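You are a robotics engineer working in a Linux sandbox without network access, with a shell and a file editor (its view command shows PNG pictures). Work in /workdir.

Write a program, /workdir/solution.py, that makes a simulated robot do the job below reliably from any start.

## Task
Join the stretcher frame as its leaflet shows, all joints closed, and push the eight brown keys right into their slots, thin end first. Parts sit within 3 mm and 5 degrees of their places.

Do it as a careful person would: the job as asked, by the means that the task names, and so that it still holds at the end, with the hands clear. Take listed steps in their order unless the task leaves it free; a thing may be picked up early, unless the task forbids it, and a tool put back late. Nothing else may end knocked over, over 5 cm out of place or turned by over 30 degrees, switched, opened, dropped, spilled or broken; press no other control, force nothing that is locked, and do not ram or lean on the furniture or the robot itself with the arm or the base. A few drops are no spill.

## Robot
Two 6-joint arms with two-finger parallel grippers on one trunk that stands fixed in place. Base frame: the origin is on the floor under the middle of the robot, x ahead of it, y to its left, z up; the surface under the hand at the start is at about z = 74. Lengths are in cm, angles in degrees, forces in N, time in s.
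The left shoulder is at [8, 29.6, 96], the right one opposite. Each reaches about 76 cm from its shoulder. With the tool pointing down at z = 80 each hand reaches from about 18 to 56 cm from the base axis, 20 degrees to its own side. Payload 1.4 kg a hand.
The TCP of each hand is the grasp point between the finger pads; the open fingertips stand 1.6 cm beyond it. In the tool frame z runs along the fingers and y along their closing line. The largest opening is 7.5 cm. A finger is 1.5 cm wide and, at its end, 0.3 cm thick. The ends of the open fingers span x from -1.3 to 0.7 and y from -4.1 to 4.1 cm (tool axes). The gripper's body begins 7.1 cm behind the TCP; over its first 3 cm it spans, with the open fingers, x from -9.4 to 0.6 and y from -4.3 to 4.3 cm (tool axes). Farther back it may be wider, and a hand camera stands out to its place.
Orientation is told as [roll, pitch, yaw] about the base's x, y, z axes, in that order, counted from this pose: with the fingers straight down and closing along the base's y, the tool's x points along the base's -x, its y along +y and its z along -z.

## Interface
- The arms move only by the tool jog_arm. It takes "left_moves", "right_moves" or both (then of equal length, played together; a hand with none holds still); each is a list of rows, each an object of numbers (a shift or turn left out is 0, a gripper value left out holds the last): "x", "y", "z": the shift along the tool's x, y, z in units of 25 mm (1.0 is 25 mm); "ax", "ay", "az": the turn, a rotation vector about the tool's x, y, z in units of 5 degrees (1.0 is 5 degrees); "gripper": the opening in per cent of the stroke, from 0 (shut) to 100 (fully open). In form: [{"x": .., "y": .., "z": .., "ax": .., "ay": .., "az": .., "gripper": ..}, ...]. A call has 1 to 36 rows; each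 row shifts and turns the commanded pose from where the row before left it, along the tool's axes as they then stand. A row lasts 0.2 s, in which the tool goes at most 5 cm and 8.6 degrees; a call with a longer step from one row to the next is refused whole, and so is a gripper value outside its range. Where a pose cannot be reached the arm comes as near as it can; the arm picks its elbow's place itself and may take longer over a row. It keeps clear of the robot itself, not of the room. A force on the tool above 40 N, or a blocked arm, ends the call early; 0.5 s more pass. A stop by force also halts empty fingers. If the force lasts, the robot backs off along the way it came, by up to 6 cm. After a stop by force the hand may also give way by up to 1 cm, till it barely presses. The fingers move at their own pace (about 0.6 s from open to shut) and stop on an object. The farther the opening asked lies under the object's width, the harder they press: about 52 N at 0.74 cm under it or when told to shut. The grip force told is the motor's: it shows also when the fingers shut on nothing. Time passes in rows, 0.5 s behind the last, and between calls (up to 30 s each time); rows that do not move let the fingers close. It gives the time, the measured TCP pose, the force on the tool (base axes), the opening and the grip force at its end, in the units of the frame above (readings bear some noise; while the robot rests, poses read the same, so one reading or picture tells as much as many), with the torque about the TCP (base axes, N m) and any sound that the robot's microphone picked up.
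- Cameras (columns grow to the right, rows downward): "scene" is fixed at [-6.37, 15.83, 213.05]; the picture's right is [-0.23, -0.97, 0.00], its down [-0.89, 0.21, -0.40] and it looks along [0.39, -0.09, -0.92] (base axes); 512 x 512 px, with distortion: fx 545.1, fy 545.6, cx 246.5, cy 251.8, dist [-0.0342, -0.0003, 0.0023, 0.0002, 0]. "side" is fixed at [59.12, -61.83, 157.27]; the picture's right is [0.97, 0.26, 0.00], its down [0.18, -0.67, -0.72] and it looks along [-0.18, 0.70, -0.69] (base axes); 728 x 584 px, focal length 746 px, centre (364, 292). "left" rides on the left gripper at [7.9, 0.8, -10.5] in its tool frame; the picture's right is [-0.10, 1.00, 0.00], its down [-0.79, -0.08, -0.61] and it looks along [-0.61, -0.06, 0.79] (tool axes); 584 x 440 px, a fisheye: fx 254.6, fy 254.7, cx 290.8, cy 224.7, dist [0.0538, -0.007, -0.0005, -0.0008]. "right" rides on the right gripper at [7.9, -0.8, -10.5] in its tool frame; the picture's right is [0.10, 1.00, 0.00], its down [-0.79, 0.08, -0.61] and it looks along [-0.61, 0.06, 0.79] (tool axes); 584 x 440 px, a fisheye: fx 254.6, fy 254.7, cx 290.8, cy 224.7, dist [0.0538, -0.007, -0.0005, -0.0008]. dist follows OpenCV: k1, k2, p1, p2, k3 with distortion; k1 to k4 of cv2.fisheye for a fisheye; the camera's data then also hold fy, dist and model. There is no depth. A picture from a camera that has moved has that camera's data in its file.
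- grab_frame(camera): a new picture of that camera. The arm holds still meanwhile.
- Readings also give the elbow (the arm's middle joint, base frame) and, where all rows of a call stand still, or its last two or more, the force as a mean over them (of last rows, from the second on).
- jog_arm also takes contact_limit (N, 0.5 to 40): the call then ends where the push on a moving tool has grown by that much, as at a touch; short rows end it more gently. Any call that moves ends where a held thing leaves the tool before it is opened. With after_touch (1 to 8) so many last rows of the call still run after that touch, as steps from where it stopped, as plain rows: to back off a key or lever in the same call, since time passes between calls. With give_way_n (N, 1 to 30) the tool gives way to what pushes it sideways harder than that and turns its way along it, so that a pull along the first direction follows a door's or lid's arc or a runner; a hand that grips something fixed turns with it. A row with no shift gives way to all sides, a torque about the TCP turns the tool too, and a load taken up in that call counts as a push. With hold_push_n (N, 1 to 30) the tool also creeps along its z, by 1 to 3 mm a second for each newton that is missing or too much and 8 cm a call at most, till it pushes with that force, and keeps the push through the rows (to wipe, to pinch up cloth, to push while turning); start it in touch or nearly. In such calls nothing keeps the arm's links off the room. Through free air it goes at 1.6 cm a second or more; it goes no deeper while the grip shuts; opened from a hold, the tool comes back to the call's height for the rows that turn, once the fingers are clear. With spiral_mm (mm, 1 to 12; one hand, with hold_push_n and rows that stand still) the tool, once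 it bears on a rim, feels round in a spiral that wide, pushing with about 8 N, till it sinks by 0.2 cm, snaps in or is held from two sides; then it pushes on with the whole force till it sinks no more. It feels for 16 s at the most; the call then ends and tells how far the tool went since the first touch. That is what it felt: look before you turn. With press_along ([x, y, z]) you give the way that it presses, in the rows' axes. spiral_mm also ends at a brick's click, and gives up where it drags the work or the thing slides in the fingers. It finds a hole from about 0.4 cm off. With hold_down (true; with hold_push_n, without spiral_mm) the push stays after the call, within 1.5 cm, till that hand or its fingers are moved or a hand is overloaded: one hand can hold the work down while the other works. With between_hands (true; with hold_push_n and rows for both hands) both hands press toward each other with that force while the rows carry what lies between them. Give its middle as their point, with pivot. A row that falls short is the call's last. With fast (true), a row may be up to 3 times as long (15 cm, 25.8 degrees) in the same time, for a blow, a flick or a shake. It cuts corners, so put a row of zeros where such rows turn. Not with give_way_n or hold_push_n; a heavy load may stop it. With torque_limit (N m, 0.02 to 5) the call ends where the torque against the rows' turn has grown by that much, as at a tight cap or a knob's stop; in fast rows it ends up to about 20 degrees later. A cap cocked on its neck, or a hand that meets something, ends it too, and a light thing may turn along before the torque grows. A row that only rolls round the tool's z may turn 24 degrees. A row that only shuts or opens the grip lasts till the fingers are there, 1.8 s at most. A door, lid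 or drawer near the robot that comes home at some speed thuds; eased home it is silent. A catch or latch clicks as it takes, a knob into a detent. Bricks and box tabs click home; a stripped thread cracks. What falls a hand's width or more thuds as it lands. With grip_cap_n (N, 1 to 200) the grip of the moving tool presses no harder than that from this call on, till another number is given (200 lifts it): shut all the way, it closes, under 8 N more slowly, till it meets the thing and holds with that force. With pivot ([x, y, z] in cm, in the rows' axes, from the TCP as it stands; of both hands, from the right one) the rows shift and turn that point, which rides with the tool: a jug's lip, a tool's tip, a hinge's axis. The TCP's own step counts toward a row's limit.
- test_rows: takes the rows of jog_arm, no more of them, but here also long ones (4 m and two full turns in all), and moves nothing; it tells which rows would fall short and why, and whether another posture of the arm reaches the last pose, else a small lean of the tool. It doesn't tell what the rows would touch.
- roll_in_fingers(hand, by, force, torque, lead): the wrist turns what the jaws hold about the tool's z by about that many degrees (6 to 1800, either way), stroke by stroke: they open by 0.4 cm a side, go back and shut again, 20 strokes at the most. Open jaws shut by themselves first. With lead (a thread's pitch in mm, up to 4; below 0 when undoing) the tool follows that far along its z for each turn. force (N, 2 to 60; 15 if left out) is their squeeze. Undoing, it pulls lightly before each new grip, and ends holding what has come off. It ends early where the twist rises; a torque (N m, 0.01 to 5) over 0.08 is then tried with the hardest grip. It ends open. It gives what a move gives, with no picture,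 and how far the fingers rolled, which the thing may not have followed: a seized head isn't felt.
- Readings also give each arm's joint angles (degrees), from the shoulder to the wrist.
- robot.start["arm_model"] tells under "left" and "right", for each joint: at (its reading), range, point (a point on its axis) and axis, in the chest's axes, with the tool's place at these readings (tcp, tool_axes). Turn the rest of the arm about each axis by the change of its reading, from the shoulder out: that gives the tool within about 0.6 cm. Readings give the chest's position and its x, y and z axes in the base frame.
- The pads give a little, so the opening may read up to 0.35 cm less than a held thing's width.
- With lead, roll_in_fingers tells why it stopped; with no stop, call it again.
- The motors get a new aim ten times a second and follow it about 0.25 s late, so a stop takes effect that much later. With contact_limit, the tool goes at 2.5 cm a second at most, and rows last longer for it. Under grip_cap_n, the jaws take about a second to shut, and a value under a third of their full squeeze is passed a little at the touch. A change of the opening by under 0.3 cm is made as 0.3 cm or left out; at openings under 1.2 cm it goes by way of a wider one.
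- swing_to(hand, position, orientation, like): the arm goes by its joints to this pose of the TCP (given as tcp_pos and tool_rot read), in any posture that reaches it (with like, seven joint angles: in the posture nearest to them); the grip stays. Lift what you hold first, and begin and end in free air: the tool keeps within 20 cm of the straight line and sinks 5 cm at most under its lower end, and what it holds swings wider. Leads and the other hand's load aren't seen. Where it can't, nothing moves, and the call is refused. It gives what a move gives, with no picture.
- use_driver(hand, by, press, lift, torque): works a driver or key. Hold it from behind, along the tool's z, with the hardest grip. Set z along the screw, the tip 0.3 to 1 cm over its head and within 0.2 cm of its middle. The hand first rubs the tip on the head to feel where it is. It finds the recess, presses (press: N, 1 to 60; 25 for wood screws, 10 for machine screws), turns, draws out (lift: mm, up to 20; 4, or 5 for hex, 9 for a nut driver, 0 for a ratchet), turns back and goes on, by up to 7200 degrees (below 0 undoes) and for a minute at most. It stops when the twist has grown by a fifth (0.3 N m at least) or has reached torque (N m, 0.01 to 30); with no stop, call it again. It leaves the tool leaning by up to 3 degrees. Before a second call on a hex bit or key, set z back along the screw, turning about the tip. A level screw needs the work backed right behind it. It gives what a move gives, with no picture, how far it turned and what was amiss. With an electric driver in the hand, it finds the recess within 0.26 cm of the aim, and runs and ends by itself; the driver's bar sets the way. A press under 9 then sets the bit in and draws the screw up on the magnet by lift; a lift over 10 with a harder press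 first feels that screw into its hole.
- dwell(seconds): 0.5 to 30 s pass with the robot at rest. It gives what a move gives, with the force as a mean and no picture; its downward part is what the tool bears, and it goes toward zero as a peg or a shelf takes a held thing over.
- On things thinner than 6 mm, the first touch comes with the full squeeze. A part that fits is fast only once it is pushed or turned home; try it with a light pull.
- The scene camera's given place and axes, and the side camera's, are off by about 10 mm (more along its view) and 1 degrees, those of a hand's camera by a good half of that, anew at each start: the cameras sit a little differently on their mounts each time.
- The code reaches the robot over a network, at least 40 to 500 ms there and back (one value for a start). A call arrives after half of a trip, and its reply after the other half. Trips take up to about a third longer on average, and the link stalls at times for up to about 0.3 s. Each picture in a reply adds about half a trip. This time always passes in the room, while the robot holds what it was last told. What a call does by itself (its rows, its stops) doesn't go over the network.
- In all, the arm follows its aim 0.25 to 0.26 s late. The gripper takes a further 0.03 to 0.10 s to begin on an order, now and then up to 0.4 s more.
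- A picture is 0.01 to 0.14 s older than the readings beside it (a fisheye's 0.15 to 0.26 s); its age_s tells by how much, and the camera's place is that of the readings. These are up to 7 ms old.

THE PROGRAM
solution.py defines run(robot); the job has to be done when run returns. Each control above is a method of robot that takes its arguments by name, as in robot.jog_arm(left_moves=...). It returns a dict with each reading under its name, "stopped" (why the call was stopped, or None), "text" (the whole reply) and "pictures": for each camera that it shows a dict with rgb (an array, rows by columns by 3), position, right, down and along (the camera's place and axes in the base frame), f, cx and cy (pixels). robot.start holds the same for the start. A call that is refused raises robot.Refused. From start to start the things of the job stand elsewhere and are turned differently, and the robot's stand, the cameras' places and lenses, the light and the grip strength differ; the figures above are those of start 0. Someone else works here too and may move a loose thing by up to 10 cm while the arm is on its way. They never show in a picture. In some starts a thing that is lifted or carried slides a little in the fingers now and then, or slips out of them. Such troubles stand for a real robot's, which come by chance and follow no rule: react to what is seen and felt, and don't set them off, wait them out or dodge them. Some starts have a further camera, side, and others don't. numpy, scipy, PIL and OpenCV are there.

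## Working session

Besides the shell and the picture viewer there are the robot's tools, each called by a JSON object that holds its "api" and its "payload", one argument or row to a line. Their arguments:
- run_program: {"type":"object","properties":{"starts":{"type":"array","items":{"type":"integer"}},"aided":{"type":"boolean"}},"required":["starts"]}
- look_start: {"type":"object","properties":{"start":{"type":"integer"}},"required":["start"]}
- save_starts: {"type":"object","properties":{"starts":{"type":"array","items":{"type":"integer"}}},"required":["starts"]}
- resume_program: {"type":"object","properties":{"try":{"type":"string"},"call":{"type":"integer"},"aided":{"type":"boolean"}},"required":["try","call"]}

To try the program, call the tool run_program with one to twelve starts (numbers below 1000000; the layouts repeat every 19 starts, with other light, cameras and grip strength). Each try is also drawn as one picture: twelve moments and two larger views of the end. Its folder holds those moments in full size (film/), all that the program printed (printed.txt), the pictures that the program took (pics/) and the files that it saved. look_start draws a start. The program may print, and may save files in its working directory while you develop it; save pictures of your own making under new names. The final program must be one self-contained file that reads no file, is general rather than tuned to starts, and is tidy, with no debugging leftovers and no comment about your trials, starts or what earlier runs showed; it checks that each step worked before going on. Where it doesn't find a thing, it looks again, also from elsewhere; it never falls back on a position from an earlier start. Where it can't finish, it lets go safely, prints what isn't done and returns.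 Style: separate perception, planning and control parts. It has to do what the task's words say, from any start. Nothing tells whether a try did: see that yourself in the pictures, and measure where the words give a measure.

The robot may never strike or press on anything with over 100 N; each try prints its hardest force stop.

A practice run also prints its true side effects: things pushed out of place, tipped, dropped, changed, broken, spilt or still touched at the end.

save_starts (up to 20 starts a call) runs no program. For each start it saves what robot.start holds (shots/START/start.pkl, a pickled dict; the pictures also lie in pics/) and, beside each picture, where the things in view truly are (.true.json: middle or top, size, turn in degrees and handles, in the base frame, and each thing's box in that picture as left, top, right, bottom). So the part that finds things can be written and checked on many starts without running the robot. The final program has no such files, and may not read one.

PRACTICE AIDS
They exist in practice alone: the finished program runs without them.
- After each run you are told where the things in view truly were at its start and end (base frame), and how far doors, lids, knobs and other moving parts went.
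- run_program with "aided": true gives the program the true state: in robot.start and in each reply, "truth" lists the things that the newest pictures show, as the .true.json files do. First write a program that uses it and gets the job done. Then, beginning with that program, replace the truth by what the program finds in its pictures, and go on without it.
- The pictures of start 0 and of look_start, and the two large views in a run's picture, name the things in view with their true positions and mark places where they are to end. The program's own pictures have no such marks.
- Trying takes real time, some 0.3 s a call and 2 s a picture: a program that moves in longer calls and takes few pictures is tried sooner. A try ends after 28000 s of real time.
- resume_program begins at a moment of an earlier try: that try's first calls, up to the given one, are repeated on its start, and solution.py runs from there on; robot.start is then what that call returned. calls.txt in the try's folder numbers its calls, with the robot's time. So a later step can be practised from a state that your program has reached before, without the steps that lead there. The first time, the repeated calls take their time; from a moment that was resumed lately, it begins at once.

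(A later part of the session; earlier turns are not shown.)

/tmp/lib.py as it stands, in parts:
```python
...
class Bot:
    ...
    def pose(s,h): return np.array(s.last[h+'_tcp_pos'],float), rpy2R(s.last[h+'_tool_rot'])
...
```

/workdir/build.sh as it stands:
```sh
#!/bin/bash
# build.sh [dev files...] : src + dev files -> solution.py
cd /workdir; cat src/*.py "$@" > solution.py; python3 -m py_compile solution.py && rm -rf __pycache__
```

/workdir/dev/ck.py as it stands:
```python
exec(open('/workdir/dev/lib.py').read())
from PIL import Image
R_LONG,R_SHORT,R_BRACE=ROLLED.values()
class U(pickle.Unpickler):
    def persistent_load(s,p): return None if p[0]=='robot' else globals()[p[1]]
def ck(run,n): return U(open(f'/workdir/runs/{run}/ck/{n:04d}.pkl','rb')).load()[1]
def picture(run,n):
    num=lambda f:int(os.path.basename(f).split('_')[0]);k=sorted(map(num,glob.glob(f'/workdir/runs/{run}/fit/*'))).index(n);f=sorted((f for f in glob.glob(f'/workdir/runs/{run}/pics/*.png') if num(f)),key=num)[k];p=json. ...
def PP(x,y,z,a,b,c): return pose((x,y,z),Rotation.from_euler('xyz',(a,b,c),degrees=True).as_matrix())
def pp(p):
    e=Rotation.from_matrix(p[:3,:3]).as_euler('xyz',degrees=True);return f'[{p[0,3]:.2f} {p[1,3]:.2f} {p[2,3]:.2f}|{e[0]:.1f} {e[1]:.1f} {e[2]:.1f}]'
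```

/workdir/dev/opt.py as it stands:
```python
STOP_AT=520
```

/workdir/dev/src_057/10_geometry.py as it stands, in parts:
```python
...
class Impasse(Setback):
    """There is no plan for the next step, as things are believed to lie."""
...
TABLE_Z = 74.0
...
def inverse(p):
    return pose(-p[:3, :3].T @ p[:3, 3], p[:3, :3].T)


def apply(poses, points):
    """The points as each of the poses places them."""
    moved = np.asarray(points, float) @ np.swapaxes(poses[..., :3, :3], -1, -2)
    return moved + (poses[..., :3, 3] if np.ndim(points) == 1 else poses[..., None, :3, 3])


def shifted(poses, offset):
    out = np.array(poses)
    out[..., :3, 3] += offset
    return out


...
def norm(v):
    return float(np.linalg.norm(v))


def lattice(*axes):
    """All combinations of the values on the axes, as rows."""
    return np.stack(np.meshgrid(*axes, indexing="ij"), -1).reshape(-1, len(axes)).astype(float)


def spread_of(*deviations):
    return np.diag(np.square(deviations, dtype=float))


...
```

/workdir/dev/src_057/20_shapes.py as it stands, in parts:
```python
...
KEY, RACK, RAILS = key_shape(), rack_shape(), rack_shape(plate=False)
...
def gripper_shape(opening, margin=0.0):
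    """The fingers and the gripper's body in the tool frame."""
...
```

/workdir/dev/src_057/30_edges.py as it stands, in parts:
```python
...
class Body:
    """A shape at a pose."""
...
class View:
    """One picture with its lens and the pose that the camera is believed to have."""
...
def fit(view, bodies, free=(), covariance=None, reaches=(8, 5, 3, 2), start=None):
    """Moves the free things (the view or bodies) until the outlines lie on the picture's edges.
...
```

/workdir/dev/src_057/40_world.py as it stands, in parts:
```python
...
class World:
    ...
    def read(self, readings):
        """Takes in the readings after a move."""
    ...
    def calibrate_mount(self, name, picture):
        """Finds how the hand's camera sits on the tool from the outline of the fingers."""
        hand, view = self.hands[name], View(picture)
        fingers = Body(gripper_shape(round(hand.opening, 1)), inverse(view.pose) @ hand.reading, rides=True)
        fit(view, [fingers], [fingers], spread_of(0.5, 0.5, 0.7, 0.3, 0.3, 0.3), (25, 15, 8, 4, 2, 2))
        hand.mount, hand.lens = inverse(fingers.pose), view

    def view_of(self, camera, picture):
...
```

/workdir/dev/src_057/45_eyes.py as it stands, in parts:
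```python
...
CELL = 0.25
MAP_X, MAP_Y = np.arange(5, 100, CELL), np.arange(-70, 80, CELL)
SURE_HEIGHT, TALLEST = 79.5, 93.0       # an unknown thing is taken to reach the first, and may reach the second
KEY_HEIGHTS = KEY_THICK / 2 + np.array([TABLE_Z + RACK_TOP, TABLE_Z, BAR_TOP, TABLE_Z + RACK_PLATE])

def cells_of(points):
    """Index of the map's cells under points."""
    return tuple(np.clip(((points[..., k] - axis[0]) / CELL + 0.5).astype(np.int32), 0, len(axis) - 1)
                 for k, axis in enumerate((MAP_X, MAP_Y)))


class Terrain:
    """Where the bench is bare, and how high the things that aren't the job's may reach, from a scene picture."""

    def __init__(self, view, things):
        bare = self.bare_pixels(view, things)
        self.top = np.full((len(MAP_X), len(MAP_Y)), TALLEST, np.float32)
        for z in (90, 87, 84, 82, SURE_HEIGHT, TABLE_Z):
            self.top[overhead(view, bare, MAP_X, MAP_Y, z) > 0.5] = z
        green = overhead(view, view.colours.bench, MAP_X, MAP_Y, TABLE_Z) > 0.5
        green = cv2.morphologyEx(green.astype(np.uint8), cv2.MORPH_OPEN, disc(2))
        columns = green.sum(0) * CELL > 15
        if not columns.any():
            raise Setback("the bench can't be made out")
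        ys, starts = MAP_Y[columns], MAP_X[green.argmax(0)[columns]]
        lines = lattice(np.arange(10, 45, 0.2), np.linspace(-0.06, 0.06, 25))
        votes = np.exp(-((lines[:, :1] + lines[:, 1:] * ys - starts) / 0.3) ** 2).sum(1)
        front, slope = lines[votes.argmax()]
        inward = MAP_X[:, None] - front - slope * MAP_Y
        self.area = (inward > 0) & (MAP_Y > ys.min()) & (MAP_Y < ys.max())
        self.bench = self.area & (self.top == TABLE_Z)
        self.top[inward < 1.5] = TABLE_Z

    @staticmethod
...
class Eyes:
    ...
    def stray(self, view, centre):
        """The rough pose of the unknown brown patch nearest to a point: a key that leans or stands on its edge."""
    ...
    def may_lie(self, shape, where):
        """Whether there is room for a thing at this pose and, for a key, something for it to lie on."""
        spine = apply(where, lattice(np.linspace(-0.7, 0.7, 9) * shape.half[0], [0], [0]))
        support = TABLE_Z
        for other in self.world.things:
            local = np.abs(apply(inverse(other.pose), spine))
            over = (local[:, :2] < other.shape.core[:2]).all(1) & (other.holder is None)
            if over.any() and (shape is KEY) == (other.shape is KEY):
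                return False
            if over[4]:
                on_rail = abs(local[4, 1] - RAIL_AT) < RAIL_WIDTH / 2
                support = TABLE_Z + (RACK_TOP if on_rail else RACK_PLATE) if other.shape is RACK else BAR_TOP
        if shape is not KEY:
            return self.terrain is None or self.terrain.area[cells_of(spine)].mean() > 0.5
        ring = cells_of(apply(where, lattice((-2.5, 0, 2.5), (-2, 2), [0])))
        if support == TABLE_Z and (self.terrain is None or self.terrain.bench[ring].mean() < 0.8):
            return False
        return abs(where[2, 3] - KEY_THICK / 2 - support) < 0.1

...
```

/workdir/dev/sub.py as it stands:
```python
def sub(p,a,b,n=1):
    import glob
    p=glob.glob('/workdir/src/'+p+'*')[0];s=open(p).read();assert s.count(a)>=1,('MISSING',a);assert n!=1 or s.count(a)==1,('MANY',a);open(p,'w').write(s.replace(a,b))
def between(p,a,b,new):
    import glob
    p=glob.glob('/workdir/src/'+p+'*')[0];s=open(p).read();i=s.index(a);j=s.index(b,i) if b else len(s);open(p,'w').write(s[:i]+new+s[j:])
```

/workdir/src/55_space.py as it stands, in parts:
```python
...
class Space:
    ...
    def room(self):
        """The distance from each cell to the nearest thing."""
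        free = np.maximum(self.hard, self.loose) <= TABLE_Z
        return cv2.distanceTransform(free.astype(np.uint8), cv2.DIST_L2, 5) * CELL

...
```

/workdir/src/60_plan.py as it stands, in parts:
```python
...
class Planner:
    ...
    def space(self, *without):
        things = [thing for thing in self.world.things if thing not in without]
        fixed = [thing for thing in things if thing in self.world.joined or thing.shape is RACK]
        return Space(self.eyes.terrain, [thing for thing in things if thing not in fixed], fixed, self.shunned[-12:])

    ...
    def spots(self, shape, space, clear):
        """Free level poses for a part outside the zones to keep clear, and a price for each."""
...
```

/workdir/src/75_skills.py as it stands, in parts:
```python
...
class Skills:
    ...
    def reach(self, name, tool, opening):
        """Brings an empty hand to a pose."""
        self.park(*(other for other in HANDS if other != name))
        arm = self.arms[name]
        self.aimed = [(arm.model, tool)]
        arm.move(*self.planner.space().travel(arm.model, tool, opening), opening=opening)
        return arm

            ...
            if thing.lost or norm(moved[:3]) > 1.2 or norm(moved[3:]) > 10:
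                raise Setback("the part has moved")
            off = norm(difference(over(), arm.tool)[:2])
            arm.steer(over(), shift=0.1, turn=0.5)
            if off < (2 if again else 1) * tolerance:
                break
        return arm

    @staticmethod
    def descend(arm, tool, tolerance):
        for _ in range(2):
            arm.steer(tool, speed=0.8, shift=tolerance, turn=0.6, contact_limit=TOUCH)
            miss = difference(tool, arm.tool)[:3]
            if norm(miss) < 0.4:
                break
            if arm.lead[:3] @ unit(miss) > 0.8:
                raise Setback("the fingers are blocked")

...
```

```bash
cd /workdir && cat > /tmp/e.py <<'E'
exec(open('/workdir/dev/sub.py').read())
sub('40','''        """Finds how the hand's camera sits on the tool from the outline of the fingers."""
        hand, view = self.hands[name], View(picture)
        fingers = Body(gripper_shape(round(hand.opening, 1)), inverse(view.pose) @ hand.reading, rides=True)
        fit(view, [fingers], [fingers], spread_of(0.5, 0.5, 0.7, 0.3, 0.3, 0.3), (25, 15, 8, 4, 2, 2))
        hand.mount, hand.lens = inverse(fingers.pose), view
''','''        """Finds how the hand's camera sits on the tool from the outline of the fingers; the best of many guesses counts."""
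        hand, view = self.hands[name], View(picture)
        told, spread = inverse(view.pose) @ hand.reading, spread_of(0.5, 0.5, 0.7, 0.3, 0.3, 0.3)
        guesses = [Body(gripper_shape(round(hand.opening, 1)), shifted(told, step), rides=True)
                   for step in lattice((0, -0.7, 0.7), (0, -0.7, 0.7), (0, -0.8, 0.8))]
        for fingers in guesses:
            fit(view, [fingers], [fingers], spread, (25, 15, 8, 4, 2, 2, 8, 4, 2, 2), [told])
        hand.mount, hand.lens = inverse(max(guesses, key=lambda fingers: fingers.share).pose), view
''')
E
python3 /tmp/e.py; cat src/55_space.py; cat src/60_plan.py
```

```text
# ======================================================================================
# Planning: room for the hand, and paths through it
# ======================================================================================

LEAST_MARGIN = 2.0      # to the joints' limits, in a plan
DARING = -1.5           # the margin of a last resort, which also passes things more closely
BLOCKED = 8.0           # the cost of moving a part out of the way first
LOW_LIFT = 1.3          # how high a part is carried over the bare bench
MOST_SLIP = 1.8         # further room under a bar that passes over things, as it may slide down in the fingers
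STAND_X, STAND_TOP = 16.0, 93.0     # the room that the robot's own stand takes
BATCH = 2000            # poses that are rated at once, to bound the memory in use
HEEL = ((-6.6, -4.8), (-8.1, -5.2), (-9.6, -5.5))       # x and z along the rear edge of a finger's root


def hand_outline():
    """Points on the shut hand, and the side to which each one goes as the fingers open."""
    rows = []
    depths, *columns = np.array(FINGER_SECTIONS).T
    levels = (1.6, 1.3, 0.9, 0.5, 0.1, -0.5, -1.1, -1.8, -2.5, -3.2, -3.8, -4.5, -5.2)
    for (k, z), side in itertools.product(enumerate(levels), (1, -1)):
        x0, x1, _, outer = (np.interp(z, depths, column) for column in columns)
        rows += [(x, side * outer, z, side) for x in np.linspace(x0, x1, 1 if k % 2 else int((x1 - x0) / 1.3) + 2)]
    rows += [(x, side * y, z, side) for (x, z), y, side in itertools.product(HEEL, (0.4, 1.6, 2.8), (1, -1))]
    body = lattice((-9.8, -6.2, -2.6, 1), (-4.7, -1.6, 1.6, 4.7), [-6.8], [0])
    wrist = lattice((-11, -4.5, 2), (-6, 0, 6), (-13, -21), [0])
    camera = lattice((6, 10.5), (-3, 0, 3), (-8.3, -14), [0])
    rows = np.vstack([rows, body, wrist, camera])
    return rows[:, :3], rows[:, 3:] * (0, 0.5, 0)


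HAND_POINTS, HAND_SPREAD = hand_outline()


def hand_at(tools, openings):
    """Points on the hand at each pose."""
    local = HAND_POINTS + np.asarray(openings)[..., None, None] * HAND_SPREAD
    return local @ np.swapaxes(tools[..., :3, :3], -1, -2) + tools[..., None, :3, 3]


def likeness(poses, other, distance):
    """1 where a pose is the other one, and less the farther it is turned or, by this scale, shifted from it."""
    apart = np.abs(poses - other)
    return np.exp(-apart[..., :2, 3].sum(-1) / distance - apart[..., :3, :3].sum((-2, -1)))


def in_reach(hand, tools):
    """The poses, drawn toward the arm's base as far as its elbow and wrist need, and kept off the robot's stand."""
    inward = unit((hand.kinematics.base - tools[..., :3, 3]) * (1, 1, 0))
    for _ in range(20):
        joints = hand.joints_for(tools)
        strained = (joints[..., 2:3] < 39) | (joints[..., 3:4] > hand.kinematics.range[3, 1] - 2)
        tools = shifted(tools, 0.4 * inward * strained)
    points = hand_at(tools, hand.opening)
    nearest = np.where(points[..., 2] < STAND_TOP, points[..., 0], np.inf).min(-1)
    return shifted(tools, np.maximum(STAND_X - nearest, 0)[..., None] * (1, 0, 0))


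class Space:
    """Height maps of what is in the way: hard for what stays, soft for what may be there, loose for the parts."""

    def __init__(self, terrain, loose=(), fixed=(), shunned=()):
        self.bench, self.things, self.shunned = terrain.bench, list(loose), shunned
        self.soft = cv2.dilate(terrain.top, disc(2))
        self.hard = np.minimum(self.soft, SURE_HEIGHT)
        self.hard[MAP_X < STAND_X] = STAND_TOP
        self.loose = np.full_like(self.hard, TABLE_Z)
        self.labels = np.zeros(self.hard.shape, np.int32)
        for thing in fixed:
            self.draw(self.hard, thing, 0)
        for index, thing in enumerate(loose):
            self.draw(self.loose, thing, 1 << index)
        self.tight = cv2.erode(self.hard, disc(1))

    def draw(self, heights, thing, label):
        margin = 0 if thing.shape is RACK else 0.25
        for block in apply(thing.pose, thing.shape.corners[thing.shape.material != HOLE]):
            hull = cv2.convexHull(np.stack(cells_of(block)[::-1], 1))
            mask = cv2.fillConvexPoly(np.zeros(heights.shape, np.uint8), hull, 1)
            mask = cv2.polylines(mask, [hull], True, 1, 2 if margin else 1) > 0
            heights[mask] = np.maximum(heights[mask], block[:, 2].max() + margin)
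            self.labels[mask] |= label

    def rate(self, hand, tools, openings, least=LEAST_MARGIN):
        """The cost of having the tool at each pose, and the loose things that it would touch, as bits."""
        shape = tools.shape[:-2]
        tools, openings = tools.reshape(-1, 4, 4), np.broadcast_to(openings, shape).ravel()
        batches = [self.rate_batch(hand, tools[k:k + BATCH], openings[k:k + BATCH], least)
                   for k in range(0, max(len(tools), 1), BATCH)]
        return tuple(np.concatenate(column).reshape(shape) for column in zip(*batches))

    def rate_batch(self, hand, tools, openings, least):
        margins = np.minimum(hand.margins(tools), hand.margins(shifted(tools, 3 * UP)) + 1)
        cost, touched = np.full(margins.shape, np.inf), np.zeros(margins.shape, np.int32)
        ok = margins >= least
        points = hand_at(tools[ok], openings[ok])
        cells, z = cells_of(points), points[..., 2]
        touched[ok] = np.bitwise_or.reduce(np.where(z < self.loose[cells], self.labels[cells], 0), -1)
        doubtful = (z < self.soft[cells]).mean(-1)
        cost[ok] = np.where((z < (self.tight if least == DARING else self.hard)[cells]).any(-1), np.inf,
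                            2 * (doubtful > 0) + 20 * doubtful + (np.maximum(10 - margins[ok], 0) / 6) ** 2)
        for failed in (tool for other, tool in self.shunned if other is hand):
            cost += 4 * likeness(tools, failed, 5)
        return cost + BLOCKED * (touched != 0) + 10 * (least == DARING), touched

    def rate_holds(self, hand, poses, holds, least=LEAST_MARGIN):
        """Like rate, for each of the holds on a part at each of the poses."""
        cost, touched = self.rate(hand, poses[..., None, :, :] @ holds.tools, holds.openings, least)
        return cost + holds.costs, touched

    def free_holds(self, hand, poses, holds, least=LEAST_MARGIN):
        """The cost of the holds that touch nothing at these poses."""
        cost, touched = self.rate_holds(hand, poses, holds, least)
        return np.where(touched, np.inf, cost)

    def named(self, bits):
        return [thing for index, thing in enumerate(self.things) if bits >> index & 1]

    def room(self):
        """The distance from each cell to the nearest thing."""
        free = np.maximum(self.hard, self.loose) <= TABLE_Z
        return cv2.distanceTransform(free.astype(np.uint8), cv2.DIST_L2, 5) * CELL

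    def rise(self, points, clearance, heights=None):
        """How far each row of points must rise to clear what lies under it."""
        cells = cells_of(points)
        under = np.maximum(self.hard, self.loose)[cells] if heights is None else heights[cells]
        return (under + clearance - points[..., 2]).max(-1)

    def travel(self, hand, target, opening):
        """Poses for the empty hand on its way to the target, by its joints and over everything."""
        start, end = hand.joints, hand.kinematics.solve(hand.reading_for(target))
        count = int(max(np.abs(end - start).max() / 8, norm(target[:3, 3] - hand.tool[:3, 3]) / 3)) + 2
        tools = np.array([hand.tool_at(joints) for joints in np.linspace(start, end, count)])
        points = hand_at(tools, max(opening, hand.opening))
        way = np.r_[0, np.cumsum(np.linalg.norm(np.diff(tools[:, :3, 3], axis=0), axis=1))]
        doubt = np.minimum(self.rise(points, 1.0, self.soft), np.minimum(way, way[-1] - way))
        lifts = maximum_filter1d(np.maximum(self.rise(points, 1.5), 0), 3)
        return list(in_reach(hand, shifted(tools, np.maximum(lifts, doubt)[:, None] * UP))) + [target]

    def carry(self, hand, shape, tool, grip, goal):
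        """Poses that take the tool, with a part in this grip, to right above the part's goal; None if there is no way."""
        to_tool, start, opening = inverse(grip), tool @ grip, 2 * shape.core[np.abs(grip[1, :2]).argmax()]
        base = hand.kinematics.base
        first, last = hand.joints_for(tool), hand.joints_for(goal @ to_tool)
        expected = (last - first)[[0, 5]] @ hand.kinematics.axes[[0, 5], 2]
        turn = expected + wrap(yaw_of(goal) - yaw_of(start) - expected)
        tilt = rot_vector(level(start, 0)[:3, :3].T @ start[:3, :3])
        ends = np.array([start[:2, 3], goal[:2, 3]])
        vias = [ends.mean(0)] + list(base[:2] + lattice((30, 36, 42), (-18, -12, -6, 0, 6)) * (1, np.sign(base[1])))
        sway = 0.12 * np.abs(footprint(shape)[:, 0])
        clearances = [(1.0 + sway, 16), (0.0, 41)] + [(1.0 + sway + MOST_SLIP, 0)] * (shape is not KEY)
        options = []
        for via, (clearance, risk) in itertools.product(vias, clearances):
            legs = np.linalg.norm(ends - via, axis=1)
            spin = abs(turn) / 6
            for share in (0, 1) if via is not vias[0] else (0,):
                marks = np.cumsum([0, legs[0] + spin * (1 - share) / 2, spin * share, legs[1] + spin * (1 - share) / 2])
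                marks += np.arange(4) * 1e-3
                steps = np.linspace(0, marks[-1], int(marks[-1] / 1.5) + 2)
                x, y = (np.interp(steps, marks, (a, b, b, c)) for a, b, c in zip(ends[0], via, ends[1]))
                yaw = yaw_of(start) + turn * np.interp(steps, marks, (0, (1 - share) / 2, (1 + share) / 2, 1))
                tilts = Rotation.from_rotvec(np.outer(1 - steps / marks[-1], tilt), degrees=True).as_matrix()
                poses = flat(x, y, TABLE_Z, yaw)
                poses[:, :3, :3] = poses[:, :3, :3] @ tilts
                load = apply(poses, footprint(shape))
                over = np.maximum(self.hard, self.loose)[cells_of(load)] > TABLE_Z
                lifts = self.rise(hand_at(poses @ to_tool, opening), 0.9)
                lifts = maximum_filter1d(np.maximum(lifts, self.rise(load, LOW_LIFT + over * clearance)), 7)
                lifts[0], lifts[-1] = (max(lift, p[2, 3] + 0.8 - TABLE_Z) for lift, p in zip(lifts[[0, -1]], (start, goal)))
                tools = shifted(poses, lifts[:, None] * UP) @ to_tool
                doubt = (self.rise(load + lifts[:, None, None] * UP, 0, self.soft) > 0).sum()
                smooth = np.abs(np.diff(hand.joints_for(tools), axis=0)).max() < 40
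                if smooth and hand.margins(tools).min() >= -1 and load[..., 0].min() > STAND_X + 2:
                    options.append((marks[-1] + 6 * lifts.max() + 30 * doubt + risk, list(tools)))
        return min(options, key=lambda option: option[0])[1] if options else None


# ======================================================================================
# Planning: where to build, how to get each part there, and where to look from
# ======================================================================================

REGRASP = 3.0       # the cost of laying a part down and taking it again

Grasp = namedtuple("Grasp", "name hold cost blockers")
Pull = namedtuple("Pull", "name hold length result cost blockers")


class Route:
    """The cheapest way to get a part to one of some goals, by way of free spots; without goals, to any free spot.

    A goal is a list of poses that the part passes in one hold; it is carried to the first of them.
    """

    def __init__(self, planner, thing, goals=(), clear=()):
        self.hands, self.thing, self.goals = planner.world.hands, thing, np.array(goals)
        self.space = space = planner.space(thing)
        self.upright, self.holds = upright, _ = holds_for(thing.shape)
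        self.spots, price = planner.spots(thing.shape, space, clear)
        price += sum(3 * likeness(self.spots, where, 8) for where, _ in planner.laid[thing])
        worn = sum(3 * likeness(upright.tools, inverse(grip), 8) for _, grip in planner.laid[thing][3:])
        places = np.array([space.free_holds(hand, self.spots, upright) + worn for hand in self.hands.values()])
        self.goal_space = planner.space(*planner.world.keys) if thing.shape is KEY else space
        final = np.full((len(HANDS), len(upright.costs)), np.inf)
        if len(goals):
            price += 0.005 * np.abs(wrap(yaw_of(self.spots) - yaw_of(self.goals[0, 0])))
            final = np.min([[self.goal_space.free_holds(hand, self.goals, upright, least).max(1).min(0)
                             for hand in self.hands.values()] for least in (LEAST_MARGIN, DARING)], 0)
        self.to_go = np.full(len(price), np.inf) if len(goals) else price
        for _ in range(3):
            by_spot = (places + self.to_go[:, None]).min(1, initial=np.inf)
            if len(goals):
                onward = np.minimum(final, by_spot)
                self.to_go = (places + onward[:, None]).min((0, 2)) + REGRASP + price
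        repeats = len(self.holds.costs) // len(upright.costs)
        self.direct, self.by_spot = np.where(self.holds.finals, np.tile(final, repeats), np.inf), np.tile(by_spot, repeats)
        self.to_go = self.to_go + 0.02 * np.linalg.norm(self.spots[:, :2, 3] - thing.pose[:2, 3], axis=1)

    @property
    def possible(self):
        return np.isfinite(self.direct).any() or np.isfinite(self.by_spot).any()

    def grasp(self, most_skew, least=LEAST_MARGIN):
        """The best hold to begin with, or None if the part can't be taken where it lies."""
        options = []
        for (name, hand), direct, by_spot in zip(self.hands.items(), self.direct, self.by_spot):
            cost, touched = self.space.rate_holds(hand, self.thing.pose, self.holds, least)
            cost[np.abs(self.holds.skews) > most_skew] = np.inf
            families = [(self.holds, cost + self.onward(hand, cost, direct, by_spot), touched)]
            if self.thing.shape is KEY:
                cost, touched = self.space.rate_holds(hand, self.thing.pose, key_shifts(), least)
                families.append((key_shifts(), cost + self.to_go.min(initial=np.inf), touched))
            for holds, cost, touched in families:
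                best = cost.argmin()
                options.append(Grasp(name, holds[best], cost[best], self.space.named(touched[best])))
        best = min(options, key=lambda option: option.cost)
        return best if np.isfinite(best.cost) else None

    def onward(self, hand, cost, direct, by_spot):
        """What follows on each hold: the way by a spot, except for the best hold that does get the part to a goal."""
        onward, tried = by_spot.copy(), set()
        for k in np.argsort(cost + direct):
            if cost[k] + direct[k] >= (cost + by_spot).min():
                break
            upright = k % len(self.upright.costs)
            if upright not in tried:
                tried.add(upright)
                tool = in_reach(hand, shifted(self.thing.pose @ self.holds.tools[k], LOW_LIFT * UP))
                grip = inverse(self.upright.tools[upright])
< truncated lines 249-266 >
...pace.carry(hand, thing.shape, hand.tool, thing.grip, where)
                if path:
                    return where, path, is_goal
        raise Setback("no way to carry the part on")


class Planner:
    """Chooses the frame's site, holds, pulls and viewpoints from what is believed."""

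    def __init__(self, eyes):
        self.eyes, self.world = eyes, eyes.world
        self.site = None        # the stamped bar's pose in the finished frame
        self.wait = LEAST_WAIT  # how far from it the other long bar waits
        self.sites = []         # all that were chosen so far
        self.laid = defaultdict(list)       # the spots on which each part has been laid, and from which grips
        self.viewed = []        # where the hands' cameras have looked from
        self.shunned = []       # the hands and poses at which something went wrong

    def space(self, *without):
        things = [thing for thing in self.world.things if thing not in without]
        fixed = [thing for thing in things if thing in self.world.joined or thing.shape is RACK]
        return Space(self.eyes.terrain, [thing for thing in things if thing not in fixed], fixed, self.shunned[-12:])

    def choose_site(self):
        """Finds the place on the bare bench at which the hands do all the joining and keying most easily."""
        space = Space(self.eyes.terrain, fixed=[self.world.rack])
        sites = flat(*lattice(np.arange(42, 64, 0.75), np.arange(-34, 35, 2), [BAR_Z], 90 + np.arange(-12, 13, 4)).T)
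        around = lattice(np.linspace(-22.5, 22.5, 31), np.linspace(-4, LEAST_WAIT + 1.5, 18), [0])
        cells = cells_of(apply(sites, around))
        sites = sites[(space.bench[cells] & (space.hard[cells] <= TABLE_Z)).all(1)]
        if not len(sites):
            raise Impasse("no room on the bench for the frame")
        longs = [Body(LONG, home) for home in (pose(), CLOSING_HOME)]
        shorts = [Body(SHORT, home) for home in SHORT_HOMES]
        tasks = [(bar.pose, holds_for(bar.shape)[0]) for bar in longs + shorts + [Body(LONG, flat(0, LEAST_WAIT, 0, 180))]]
        for slot in slots_of(longs, shorts):
            tasks += [(slot.key_at(KEY_ENTRY + 0.6), holds_for(KEY)[0]), (slot.key_at(KEY_HOME), squeezes_for(slot.corner))]
        cost = np.zeros(len(sites))
        for where, holds in tasks:
            each = [space.rate_holds(hand, sites @ where, holds)[0].min(1) for hand in self.world.hands.values()]
            cost += np.minimum(np.min(each, 0), 50)
        cost += 0.05 * np.abs(yaw_of(sites) - 90)
        for site in self.sites[1:]:     # the first choice may have rested on a faulty map; later ones aren't made again
            cost += 8 * np.exp(-np.linalg.norm(sites[:, :2, 3] - site[:2, 3], axis=1) / 3)
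        self.site, self.wait = sites[cost.argmin()], LEAST_WAIT
        self.sites.append(self.site)
        while self.wait < LEAST_WAIT + 2:
            beyond = self.waiting_place() @ pose((0, -0.5, 0))
            cells = cells_of(apply(beyond @ pose((0, -0.5, 0)), footprint(LONG)))
            reached = min(space.rate_holds(hand, beyond, holds_for(LONG)[0])[0].min() for hand in self.world.hands.values())
            if not (space.bench[cells] & (space.hard[cells] <= TABLE_Z)).all() or reached > 3:
                break
            self.wait += 0.25

    def lanes(self):
        """The strips in which the three short pieces are laid down and slid home."""
        return [Zone(self.site @ flat(at, FRAME_DEPTH / 2 + STAGING_GAP, 0, 90), np.array([9.3, 3.9]))
                for at in (CORNER_AT, 0, -CORNER_AT)]

    def behind(self):
        """The strip behind the stamped bar in which the fingers would find no room beside a part."""
        return Zone(self.site @ pose((0, -3.7, 0)), np.array([21.0, 2.1]))

    def hemmed_in(self, bar):
        """Whether the stamped bar, at the site or pushed a little beyond, would keep the hands from this bar."""
        stamped = [Body(LONG, self.site @ pose((0, -drift, 0))) for drift in (0, 1.5)]
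        space = Space(self.eyes.terrain, fixed=stamped + [self.world.rack])
        costs = [space.rate_holds(hand, bar.pose, holds_for(bar.shape)[1])[0] for hand in self.world.hands.values()]
        return not np.isfinite(costs).any()

    def waiting_place(self):
        return self.site @ flat(0, self.wait, 0, 180)

    def spots(self, shape, space, clear):
        """Free level poses for a part outside the zones to keep clear, and a price for each."""
        rows = lattice(CORNER_AT / 6 * np.arange(-22, 23), self.wait / 8 * np.arange(-4, 11),
                       [rest_height(shape) - BAR_Z], np.arange(0, 360, 30))
        spots = level(self.site, BAR_Z) @ flat(*rows.T)
        points = apply(spots, footprint(shape))
        cells = cells_of(points)
        room = space.room()[cells].min(1)
        wider = [Zone(zone.pose, zone.half + 0.25) for zone in clear]
        free = space.bench[cells].all(1) & (room > (1.8 if shape is KEY else 0.2)) & ~within(points, wider)
        price = 0.4 * np.maximum(3 - room, 0)
        if shape is not KEY:
            later = self.lanes() + zones_at(LONG, self.site, 0.55) + zones_at(LONG, self.waiting_place(), 0.55)
            price += 2.0 * sum(within(points, [zone]) for zone in later) + 6.0 * within(points, [self.behind()])
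        return spots[free], price[free]

    def lying_in(self, zones, *without):
        """The loose parts that reach into these zones."""
        return [thing for thing in self.space(*without).things if within(apply(thing.pose, footprint(thing.shape)), zones)]

    def hold_for(self, poses, holds, *without):
        """The best hold that serves at all of these poses of a part; if it must be, close to the arm's limits."""
        space, options = self.space(*without), []
        for (name, hand), least in itertools.product(self.world.hands.items(), (LEAST_MARGIN, DARING)):
            cost, touched = space.rate_holds(hand, np.array(poses), holds, least)
            best = cost.max(0).argmin()
            bits = np.bitwise_or.reduce(touched[:, best])
            options.append(Grasp(name, holds[best], cost[:, best].max(), space.named(bits)))
        best = min(options, key=lambda option: option.cost)
        if not np.isfinite(best.cost):
            raise Impasse("no hand reaches the part")
        return best

    def drift(self, frame):
        """How far the frame has been pushed beyond its site, to the stamped bar's side."""
        return (self.site - frame.stamped.pose)[:3, 3] @ self.site[:3, 1]

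    def press_for(self, frame):
        """The long bar by which to press the frame shut, the hold, and how far to push on toward the site."""
        drift, options = self.drift(frame), []
        for bar, side, price in ((frame.closing, -1, 0.0), (frame.stamped, 1, 1.0 - 4 * drift)):
            farther = np.clip(side * drift - 1.0, 0, 4)
            with contextlib.suppress(Setback):
                grasp = self.hold_for([bar.pose, bar.pose @ pose((0, 0.8 + farther, 0))], holds_for(LONG)[0], bar)
                options.append((grasp.cost + price, bar, grasp, farther))
        if not options:
            raise Impasse("no hand reaches the frame")
        return min(options, key=lambda option: option[0])[1:]

    def tipping_for(self, bar, side):
        """The poses through which a bar that lies on its side is best tipped upright, and the zones to clear for it."""
        crowded = self.space(bar)
        space = self.space(bar, *crowded.things)
        spots, _ = self.spots(bar.shape, space, ())
        swept = lattice(np.linspace(-1, 1, 21) * bar.shape.half[0], side * np.array([1.5, 3.5, 5.5]), [0])
        cells = cells_of(apply(spots, swept))
        spots = spots[(space.bench[cells] & (space.room()[cells] > 0.5)).all(1)]
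        zones = [Zone(pose((0, side * 1.5, 0)), bar.shape.half[:2] + (0.8, 3.5)), Zone(pose((0, side * 6, 0)), (11, 8.5))]
        cost = 0.05 * np.linalg.norm(spots[:, :2, 3] - bar.pose[:2, 3], axis=1)
        for thing in crowded.things:
            cost += 2 * REGRASP * within(apply(np.linalg.inv(spots) @ thing.pose, footprint(thing.shape)), zones)
        last = tipped(bar.shape, side, TIPPING)
        way = [pose(), tipped(bar.shape, side, TIPPING / 2), last, last @ pose(6 * UP)]
        way = shifted(way, np.outer((0, 0.5, 0.5, 0.5), UP))
        chosen, holds = np.argsort(cost)[:900], holds_for(bar.shape)[0]
        cost = cost[chosen] + np.min([(crowded.rate_holds(hand, spots[chosen, None] @ way, holds)[0].max(1)
                                       + np.minimum(space.free_holds(hand, bar.pose, holds), 5 * REGRASP)).min(1)
                                      for hand in self.world.hands.values()], 0)
        if not np.isfinite(cost.min(initial=np.inf)):
            raise Impasse("no room to tip a bar upright")
        spot = spots[chosen[cost.argmin()]]
        touched = [Zone(thing.pose, thing.shape.half[:2] + 4) for thing in self.hold_for(spot @ way, holds, bar).blockers]
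        return spot @ way, [Zone(spot @ zone.pose, np.array(zone.half)) for zone in zones] + touched

    def drag_for(self, key):
        """Where to drag a key that can't be taken as it lies, and the touch for that."""
        space = self.space(key)
        steps = lattice(np.arange(-4, 5), np.arange(-4, 5), [0])
        ways = shifted(np.tile(key.pose, (4, len(steps), 1, 1)), np.linspace(0.25, 1, 4)[:, None, None] * steps)
        room = space.room()[cells_of(apply(ways, footprint(KEY)))]
        cost = np.min([space.free_holds(hand, ways[-1], holds_for(KEY)[1]).min(1) for hand in self.world.hands.values()], 0)
        cost += 0.5 * np.linalg.norm(steps, axis=1) + 20 * (room == 0).mean((0, 2)) - np.minimum(room[-1].min(1), 3)
        if not np.isfinite(cost.min()):
            raise Impasse("a key can't be taken where it lies")
        return self.hold_for([key.pose, ways[-1, cost.argmin()]], key_touches(), key), steps[cost.argmin()]

    def rake_for(self, stray):
        """A hold and a way for the fingertips that lead across a stray key toward free space."""
        room, options = self.space().room(), []
        for angle, height in itertools.product(range(0, 360, 30), (0.7, RACK_TOP)):
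            across = (stray @ flat(0, 0, 0, angle))[:3, 0]
            along = abs(across @ stray[:3, 0])
            offsets = np.linspace(-1.4 - 2 * along, 1.5, 4)
            way = shifted(np.tile(level(stray, TABLE_Z + height), (4, 1, 1)), np.outer(offsets, across))
            with contextlib.suppress(Setback):
                grasp = self.hold_for(way, key_touches())
                beyond = min(room[cells_of(stray[:3, 3] + 4 * across)], 3)
                options.append((grasp.cost + 4 * along + 8 * height - beyond, grasp, way))
        if not options:
            raise Impasse("a key can't be reached where it lies")
        return min(options, key=lambda option: option[0])[1:]

    def pull_for(self, bar, most_skew):
        """The best way to draw a bar that lies too far off toward an arm, if there is one."""
        space, hooks, holds = self.space(bar), hooks_for(bar.shape), holds_for(bar.shape)[1]
        allowed = np.abs(holds.skews) <= most_skew
        places, sides = np.round(hooks.tools[:, :3, :] @ (0.1, 0, 0.6, 1), 1)[:, 0], np.sign(hooks.skews)
        options = []
        for name, hand in self.world.hands.items():
            side = np.sign((bar.pose[:3, 3] - hand.kinematics.base) @ bar.pose[:3, 1])
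            cost, touched = space.rate_holds(hand, bar.pose @ pose((0, 0.3 * side, 0)), hooks)
            for at, length in itertools.product(np.unique(places), (2.5, 4.5, 7.0)):
                best = np.where((places == at) & (sides == side), cost, np.inf).argmin()
                poses = [bar.pose @ drawn(bar.shape, at, -side * part) for part in np.linspace(0.5, length + 0.7, 5)]
                if not np.isfinite(cost[best]) or places[best] != at or abs(yaw_of(inverse(bar.pose) @ poses[-1])) > 30:
                    continue
                cells = cells_of(apply(np.array(poses), footprint(bar.shape)))
                if not space.bench[cells].all() or (space.hard[cells] > TABLE_Z).any():
                    continue
                result = bar.pose @ drawn(bar.shape, at, -side * length)
                after = min(min(space.rate_holds(other, result, holds)[0][allowed].min(),
                                14 - 0.3 * min(other.margins(result @ holds.tools[allowed]).max(), 0))
                            for other in self.world.hands.values())
                bits = touched[best] | np.bitwise_or.reduce(space.labels[cells], None)
                options.append(Pull(name, hooks[best], length, result,
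                                    cost[best] + after + BLOCKED * (bits != 0), space.named(bits)))
        return min(options, key=lambda option: option.cost, default=None)

    def viewpoint(self, points, normal, names=HANDS, height=86.0):
        """The hand and pose from which to see these points of a face best, other than those used lately."""
        space, options = self.space(), []
        for name in names:
            hand = self.world.hands[name]
            tools = shifted(view_poses(), (*hand.kinematics.base[:2], height))
            cameras = tools @ hand.mount
            rays = points - cameras[:, None, :3, 3]
            pixels = hand.lens.pixels(rays @ cameras[:, :3, :3])
            fingers = Body(gripper_shape(7.5, 0.6), inverse(hand.mount), rides=True)
            clear = cv2.erode((hand.lens.usable & ~silhouette(hand.lens, [fingers]).astype(bool)).astype(np.uint8), disc(12))
            facing = np.maximum(-unit(rays) @ normal, 0)
            worth = (sample(clear, pixels) * facing ** 1.5 * 25 / np.maximum(np.linalg.norm(rays, axis=-1), 20)).mean(1)
            cost = space.rate(hand, tools, 7.5, 6.0)[0] + 50 * (space.rise(hand_at(tools, 7.5), 2.5) > 0)
            for used in self.viewed[-5:]:
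                cost += 8 * np.exp(-np.linalg.norm(cameras[:, :3, 3] - used, axis=1) / 6)
            score = worth - 0.03 * cost
            options.append((score.max(), name, tools[score.argmax()]))
        _, name, tool = max(options, key=lambda option: option[0])
        self.viewed.append((tool @ self.world.hands[name].mount)[:3, 3])
        return name, tool


def drawn(shape, at, length):
    """How a bar moves, in its own frame, when it is drawn sideways at this place: off its middle, it swings."""
    if at == 0:
        return pose((0, length, 0))
    arm = np.sign(at) * np.hypot(at, 0.95 * shape.half[0])
    return flat(at - arm, 0, 0, np.degrees(length / arm)) @ pose((arm - at, 0, 0))


@functools.cache
def view_poses():
    """Poses to look from, about an arm's base and at height 0."""
    rows = lattice(np.arange(24, 65, 6), np.arange(-70, 71, 10), (-90, -45, 0, 45, 90), (0, 20, 40))
    return np.array([flat(0, 0, 0, swing) @ pose((radius, 0, 0), rot((0, -lean, 0)) @ rot((0, 0, yaw)) @ TOOL_DOWN)
                     for radius, swing, yaw, lean in rows])
```

```bash
cd /workdir && cat > /tmp/e.py <<'E'
exec(open('/workdir/dev/sub.py').read())
sub('45','''KEY_HEIGHTS = KEY''','''BRINK = 7.0                             # a part that drops closer than this to the bench's edge may fall off
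KEY_HEIGHTS = KEY''')
sub('45','''        self.bench = self.area & (self.top == TABLE_Z)
''','''        self.bench = self.area & (self.top == TABLE_Z)
        self.brink = np.maximum(BRINK - cv2.distanceTransform(self.area.astype(np.uint8), cv2.DIST_L2, 5) * CELL, 0)
''')
sub('45','''    """Where the bench is bare, and how high the things that aren't the job's may reach, from a scene picture."""''',
 '''    """Where the bench is bare, how near its edge is, and how high the things that aren't the job's may reach."""''')
sub('45','''        if support == TABLE_Z and (self.terrain is None or self.terrain.bench[ring].mean() < 0.8):
            return False
''','''        if support == TABLE_Z and not (self.terrain and self.terrain.is_bare(where[:3, 3], ring)):
            return False
''')
sub('45','''        ring = cells_of(apply(where, lattice((-2.5, 0, 2.5), (-2, 2), [0])))
''','''        ring = apply(where, lattice((-2.5, 0, 2.5), (-2, 2), [0]))
''')
sub('45','''    @staticmethod
    def bare_pixels(''','''    def is_bare(self, point, ring):
        """Whether a point is on the bench, with next to nothing standing on a ring of points around it."""
        return self.area[cells_of(point)] and (self.bench | ~self.area)[cells_of(ring)].mean() > 0.8

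    @staticmethod
    def bare_pixels(''')
sub('55','''        self.bench, self.things, self.shunned = terrain.bench, list(loose), shunned
''','''        self.bench, self.brink = terrain.bench, terrain.brink
        self.things, self.shunned = list(loose), shunned
''')
sub('55','''                smooth = np.abs(''','''                brink = self.brink[cells_of(poses[:, :3, 3])].sum()
                smooth = np.abs(''')
sub('55','''30 * doubt + risk, list''','''30 * doubt + 0.5 * brink + risk, list''')
sub('60','''        price = 0.4 * np.maximum(3 - room, 0)
''','''        price = 0.4 * np.maximum(3 - room, 0) + 0.6 * space.brink[cells_of(spots[:, :3, 3])]
''')
sub('60','''        if not np.isfinite(cost.min()):
            raise Impasse("a key can't be taken where''','''        cost += 0.7 * space.brink[cells_of(ways[-1, :, :3, 3])]
        if not np.isfinite(cost.min()):
            raise Impasse("a key can't be taken where''')
sub('60','''        room, options = self.space().room(), []
''','''        space, options = self.space(), []
        welcome = np.minimum(space.room(), 3) - space.brink
''')
sub('60','''                beyond = min(room[cells_of(stray[:3, 3] + 4 * across)], 3)
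''','''                beyond = welcome[cells_of(stray[:3, 3] + 4 * across)]
''')
sub('60','''        spots, _ = self.spots(bar.shape, space, ())''','''        spots, _ = self.spots(bar.shape, space, ())''')
sub('60','''        cost = 0.05 * np.linalg.norm(spots[:, :2, 3] - bar.pose[:2, 3], axis=1)
''','''        cost = 0.05 * np.linalg.norm(spots[:, :2, 3] - bar.pose[:2, 3], axis=1)
        cost += 0.6 * space.brink[cells_of(apply(spots, np.array([[0, 3.0 * side, 0]])))][:, 0]
''')
E
python3 /tmp/e.py; cat dev/all.sh dev/st.sh; grep -n -i "terrain" dev/fake.py dev/fake2.py dev/lib.py; sed -n 1,60p dev/fake2.py | cut -c1-220
```

```text
cd /workdir/dev; (OMP_NUM_THREADS=1 timeout 560 python3 fake.py 0 1 2 3 4 5 6 7 8 9 > /tmp/a.txt 2>&1 & OMP_NUM_THREADS=1 timeout 560 python3 fake.py 10 11 12 13 14 15 16 17 18 > /tmp/b.txt 2>&1; wait); cat /tmp/a.txt /tmp/b.txt | sed 's/ site.*takes/ takes/' | cut -c1-170 | uniq | awk '/^  DROPPED|^  DRAG/{printf "%s",$0;next}{print}'
# st.sh first last: randomised offline test on two cores
cd /workdir/dev; export OMP_NUM_THREADS=1 OPENBLAS_NUM_THREADS=1
python3 fake2.py $1 $2 2 > /tmp/a.txt 2>&1 & python3 fake2.py $(($1+1)) $2 2 > /tmp/b.txt 2>&1; wait
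cat /tmp/a.txt /tmp/b.txt | sort -n > /tmp/st_$1.txt
awk '{n++; t+=$5} /FAIL/{f++} /FAIL|\{/||$5>20||$9>1||$1!~/^[0-9]+$/{print substr($0,1,260)} END{print n,"cases",f+0,"failed, mean takes",t/n}' /tmp/st_$1.txt
dev/fake2.py:1:"""Randomised offline test of planner + job logic on recorded terrains: fake2.py first last [v]"""
dev/lib.py:34:    t=E.terrain;im=cv2.cvtColor(np.uint8(255-(t.top-74)*10),8);im[t.bench]=(190,230,190)
"""Randomised offline test of planner + job logic on recorded terrains: fake2.py first last [v]"""
exec(open('/workdir/dev/ck.py').read())
import traceback
_s=open('/workdir/dev/fake.py').read();exec(_s[_s.index('class Fake'):_s.index('def go(')])
IDX='/workdir/dev/firsts.json'
if not os.path.exists(IDX):
    out=[]
    for d in sorted(glob.glob('/workdir/runs/0[345]*_start*')):
        run=os.path.basename(d);ns=sorted(int(os.path.basename(f)[:4]) for f in glob.glob(d+'/ck/*.pkl'))
        if not ns or ns[0]>0: continue
        try:
            for n in ns[:30]:
                J=ck(run,n)
                if J.planner.site is not None:
                    if not any(t.lost for t in J.world.all) and J.eyes.stamp_known(): out.append((run,n))
                    break
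        except Exception as e: pass
    json.dump(out,open(IDX,'w'));print(len(out))
FIRSTS=json.load(open(IDX))
def go(seed,verbose):
    rng=np.random.default_rng(seed);run,n=FIRSTS[seed%len(FIRSTS)]
    E=ck(run,n).eyes;W=E.world;R=Fake(W);R.mode=None;R.thing=None
    J=Job.__new__(Job);J.eyes,J.world,J.planner=E,W,Planner(E);J.skills=S=Skills(R,J.planner);J.tries=Counter();J.frame=None;J.checked=J.keying=J.stuck=False;J.tip_sides={}
    ev=[];bad=[]
    E.look=lambda c:namedtuple("V","seen misfits")(W.things,[]);E.survey=lambda:None
    for b in W.longs+W.pieces: b.facing=2
    def meddle(b):
        sp=J.planner.space(b)
        for _ in range(200):
            a=rng.uniform(0,6.283);w=shifted(b.pose,rng.uniform(6,10)*np.array([np.cos(a),np.sin(a),0]))@flat(0,0,0,rng.uniform(-12,12))
            c=cells_of(apply(w,footprint(b.shape)))
            if sp.bench[c].all() and sp.room()[c].min()>0.6 and norm(w[:2,3])<max(norm(b.pose[:2,3]),74)+1:
                ev.append(f'MEDDLE {nm(W,b)}{pp(b.pose)}>{pp(w)}');verbose and print(ev[-1]);b.pose=w;return
    when=rng.integers(0,5)
    if when<2: meddle(rng.choice(W.longs+W.pieces))
    def wrapf(name,f):
        o=getattr(S,name)
        def g(*a,**k):
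            t=f(*a);ev.append(t)
            if verbose and t: print('  ',t,flush=True)
            return o(*a,**k)
        setattr(S,name,g)
    takes=[0];touched=set()
    def tk(t,h,hold):
        takes[0]+=1
        if t not in touched and t.shape is not KEY:
            touched.add(t)
            if len(touched)==when-1: meddle(t);raise Setback('moved')
        R.mode=None;R.thing=t;return f'{h[0]}:{nm(W,t)}{pp(t.pose)} {hd(hold)}'
    def sq(f,s,k,g): R.mode='squeeze';return f'{g.name[0]}:sq'
    def pl(b,p): R.mode=None;R.thing=None;return f'{p.name[0]}:PULL {nm(W,b)}{pp(b.pose)} {hd(p.hold)} {p.length}'
    wrapf('take',tk);wrapf('squeeze',sq);wrapf('pull',pl);wrapf('lay',lambda a,w:f'>{pp(w)}');wrapf('slide',lambda *a:'slide');wrapf('enter',lambda *a:'>in')
    ol,osl=S.lay,S.slide
    def lay(a,w):
        t=a.load;ol(a,w);t.pose=t.pose@flat(*rng.normal(size=2)*.13,0,rng.normal()*.5)
    def slide(f,b,g):
        osl(f,b,g);p=f.stamped.pose;m=p@flat(rng.normal()*.2,-rng.uniform(0,.7),0,rng.normal()*.5)@inverse(p)
        for x in f.bars(): x.pose=m@x.pose
    S.lay,S.slide=lay,slide
    on=J.note
```

```bash
cd /workdir && cat > /tmp/e.py <<'E'
exec(open('/workdir/dev/sub.py').read())
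sub('60','''        cost += 0.6 * space.brink[cells_of(apply(spots, np.array([[0, 3.0 * side, 0]])))][:, 0]
''','''        cost += 0.6 * space.brink[cells_of(apply(spots, swept))].mean(1)
''')
E
python3 /tmp/e.py; cat >> dev/ck.py <<'E'
_ck=ck
def ck(run,n):
    J=_ck(run,n);t=J.eyes.terrain
    if t is not None and not hasattr(t,'brink'):
        if not hasattr(t,'area'):
            t.area=cv2.fillConvexPoly(np.zeros(t.bench.shape,np.uint8),cv2.convexHull(np.argwhere(t.bench)[:,::-1].astype(np.int32)),1)>0
            t.area[MAP_X>60]=t.area.any(0)
        t.brink=np.maximum(BRINK-cv2.distanceTransform(t.area.astype(np.uint8),cv2.DIST_L2,5)*CELL,0)
    return J
E
sed -n 1,12p dev/lib.py | cut -c1-200; grep -n "def go" -A8 dev/fake.py | cut -c1-220; ls /tmp/st_*; ./build.sh; time bash dev/st.sh 0 24
```

```text
import glob,os,pickle,json,sys,time
def source(upto='99'):
    return ''.join(open(f).read() for f in sorted(glob.glob('/workdir/src/*.py')) if os.path.basename(f)[:2]<=upto)
exec(compile(source(os.environ.get('UPTO','99')),'solution','exec'))
def draw(view,bodies,outline=None,sc=2,crop=None):
    im=cv2.resize(view.rgb.astype(np.uint8)[...,::-1],None,fx=sc,fy=sc,interpolation=cv2.INTER_CUBIC)
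    o=outline or Outline(view,bodies)
    px=view.pixels(o.points(view,bodies))
    g=getattr(o,'good',np.ones(len(px),bool))
    for p,k in zip(px,g):
        cv2.circle(im,tuple(np.rint(((p+.5)*sc-.5)*16).astype(int).tolist()),16,(255,0,0) if k else (0,0,255),-1,cv2.LINE_AA,4)
    if crop: im=im[crop[1]*sc:crop[3]*sc,crop[0]*sc:crop[2]*sc]
32:def go(n,verbose):
33-    E=load_eyes(n);W=E.world;R=Fake(W);R.mode=None;R.thing=None
34-    J=Job.__new__(Job);J.eyes,J.world,J.planner=E,W,Planner(E);J.skills=Skills(R,J.planner);J.tries=Counter();J.frame=None;J.checked=J.keying=False;J.tip_sides={};J.stuck=False
35-    looks=[0];ev=[]
36-    W.joined=[]
37-    for t_ in W.all: t_.host=None;t_.driven=False;t_.tumbled=False
38-    def look(c): looks[0]+=1;return namedtuple("V","seen misfits")(W.things,[])
39-    E.look=look;E.survey=lambda:None
40-    for b in W.longs+W.pieces:
/tmp/st_0.txt
/tmp/st_100.txt
15 038_start63 ok takes 21 pulls 0 sites 1 23s  
20 048_start74 ok takes 23 pulls 0 sites 1 26s  
24 cases 0 failed, mean takes 14.2917
real	3m28.666s
user	6m19.134s
sys	0m3.804s
```

```bash
cd /workdir && echo "STOP_AT=1800" > dev/opt.py && ./build.sh dev/harness.py dev/opt.py
```

```text
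(no output)
```

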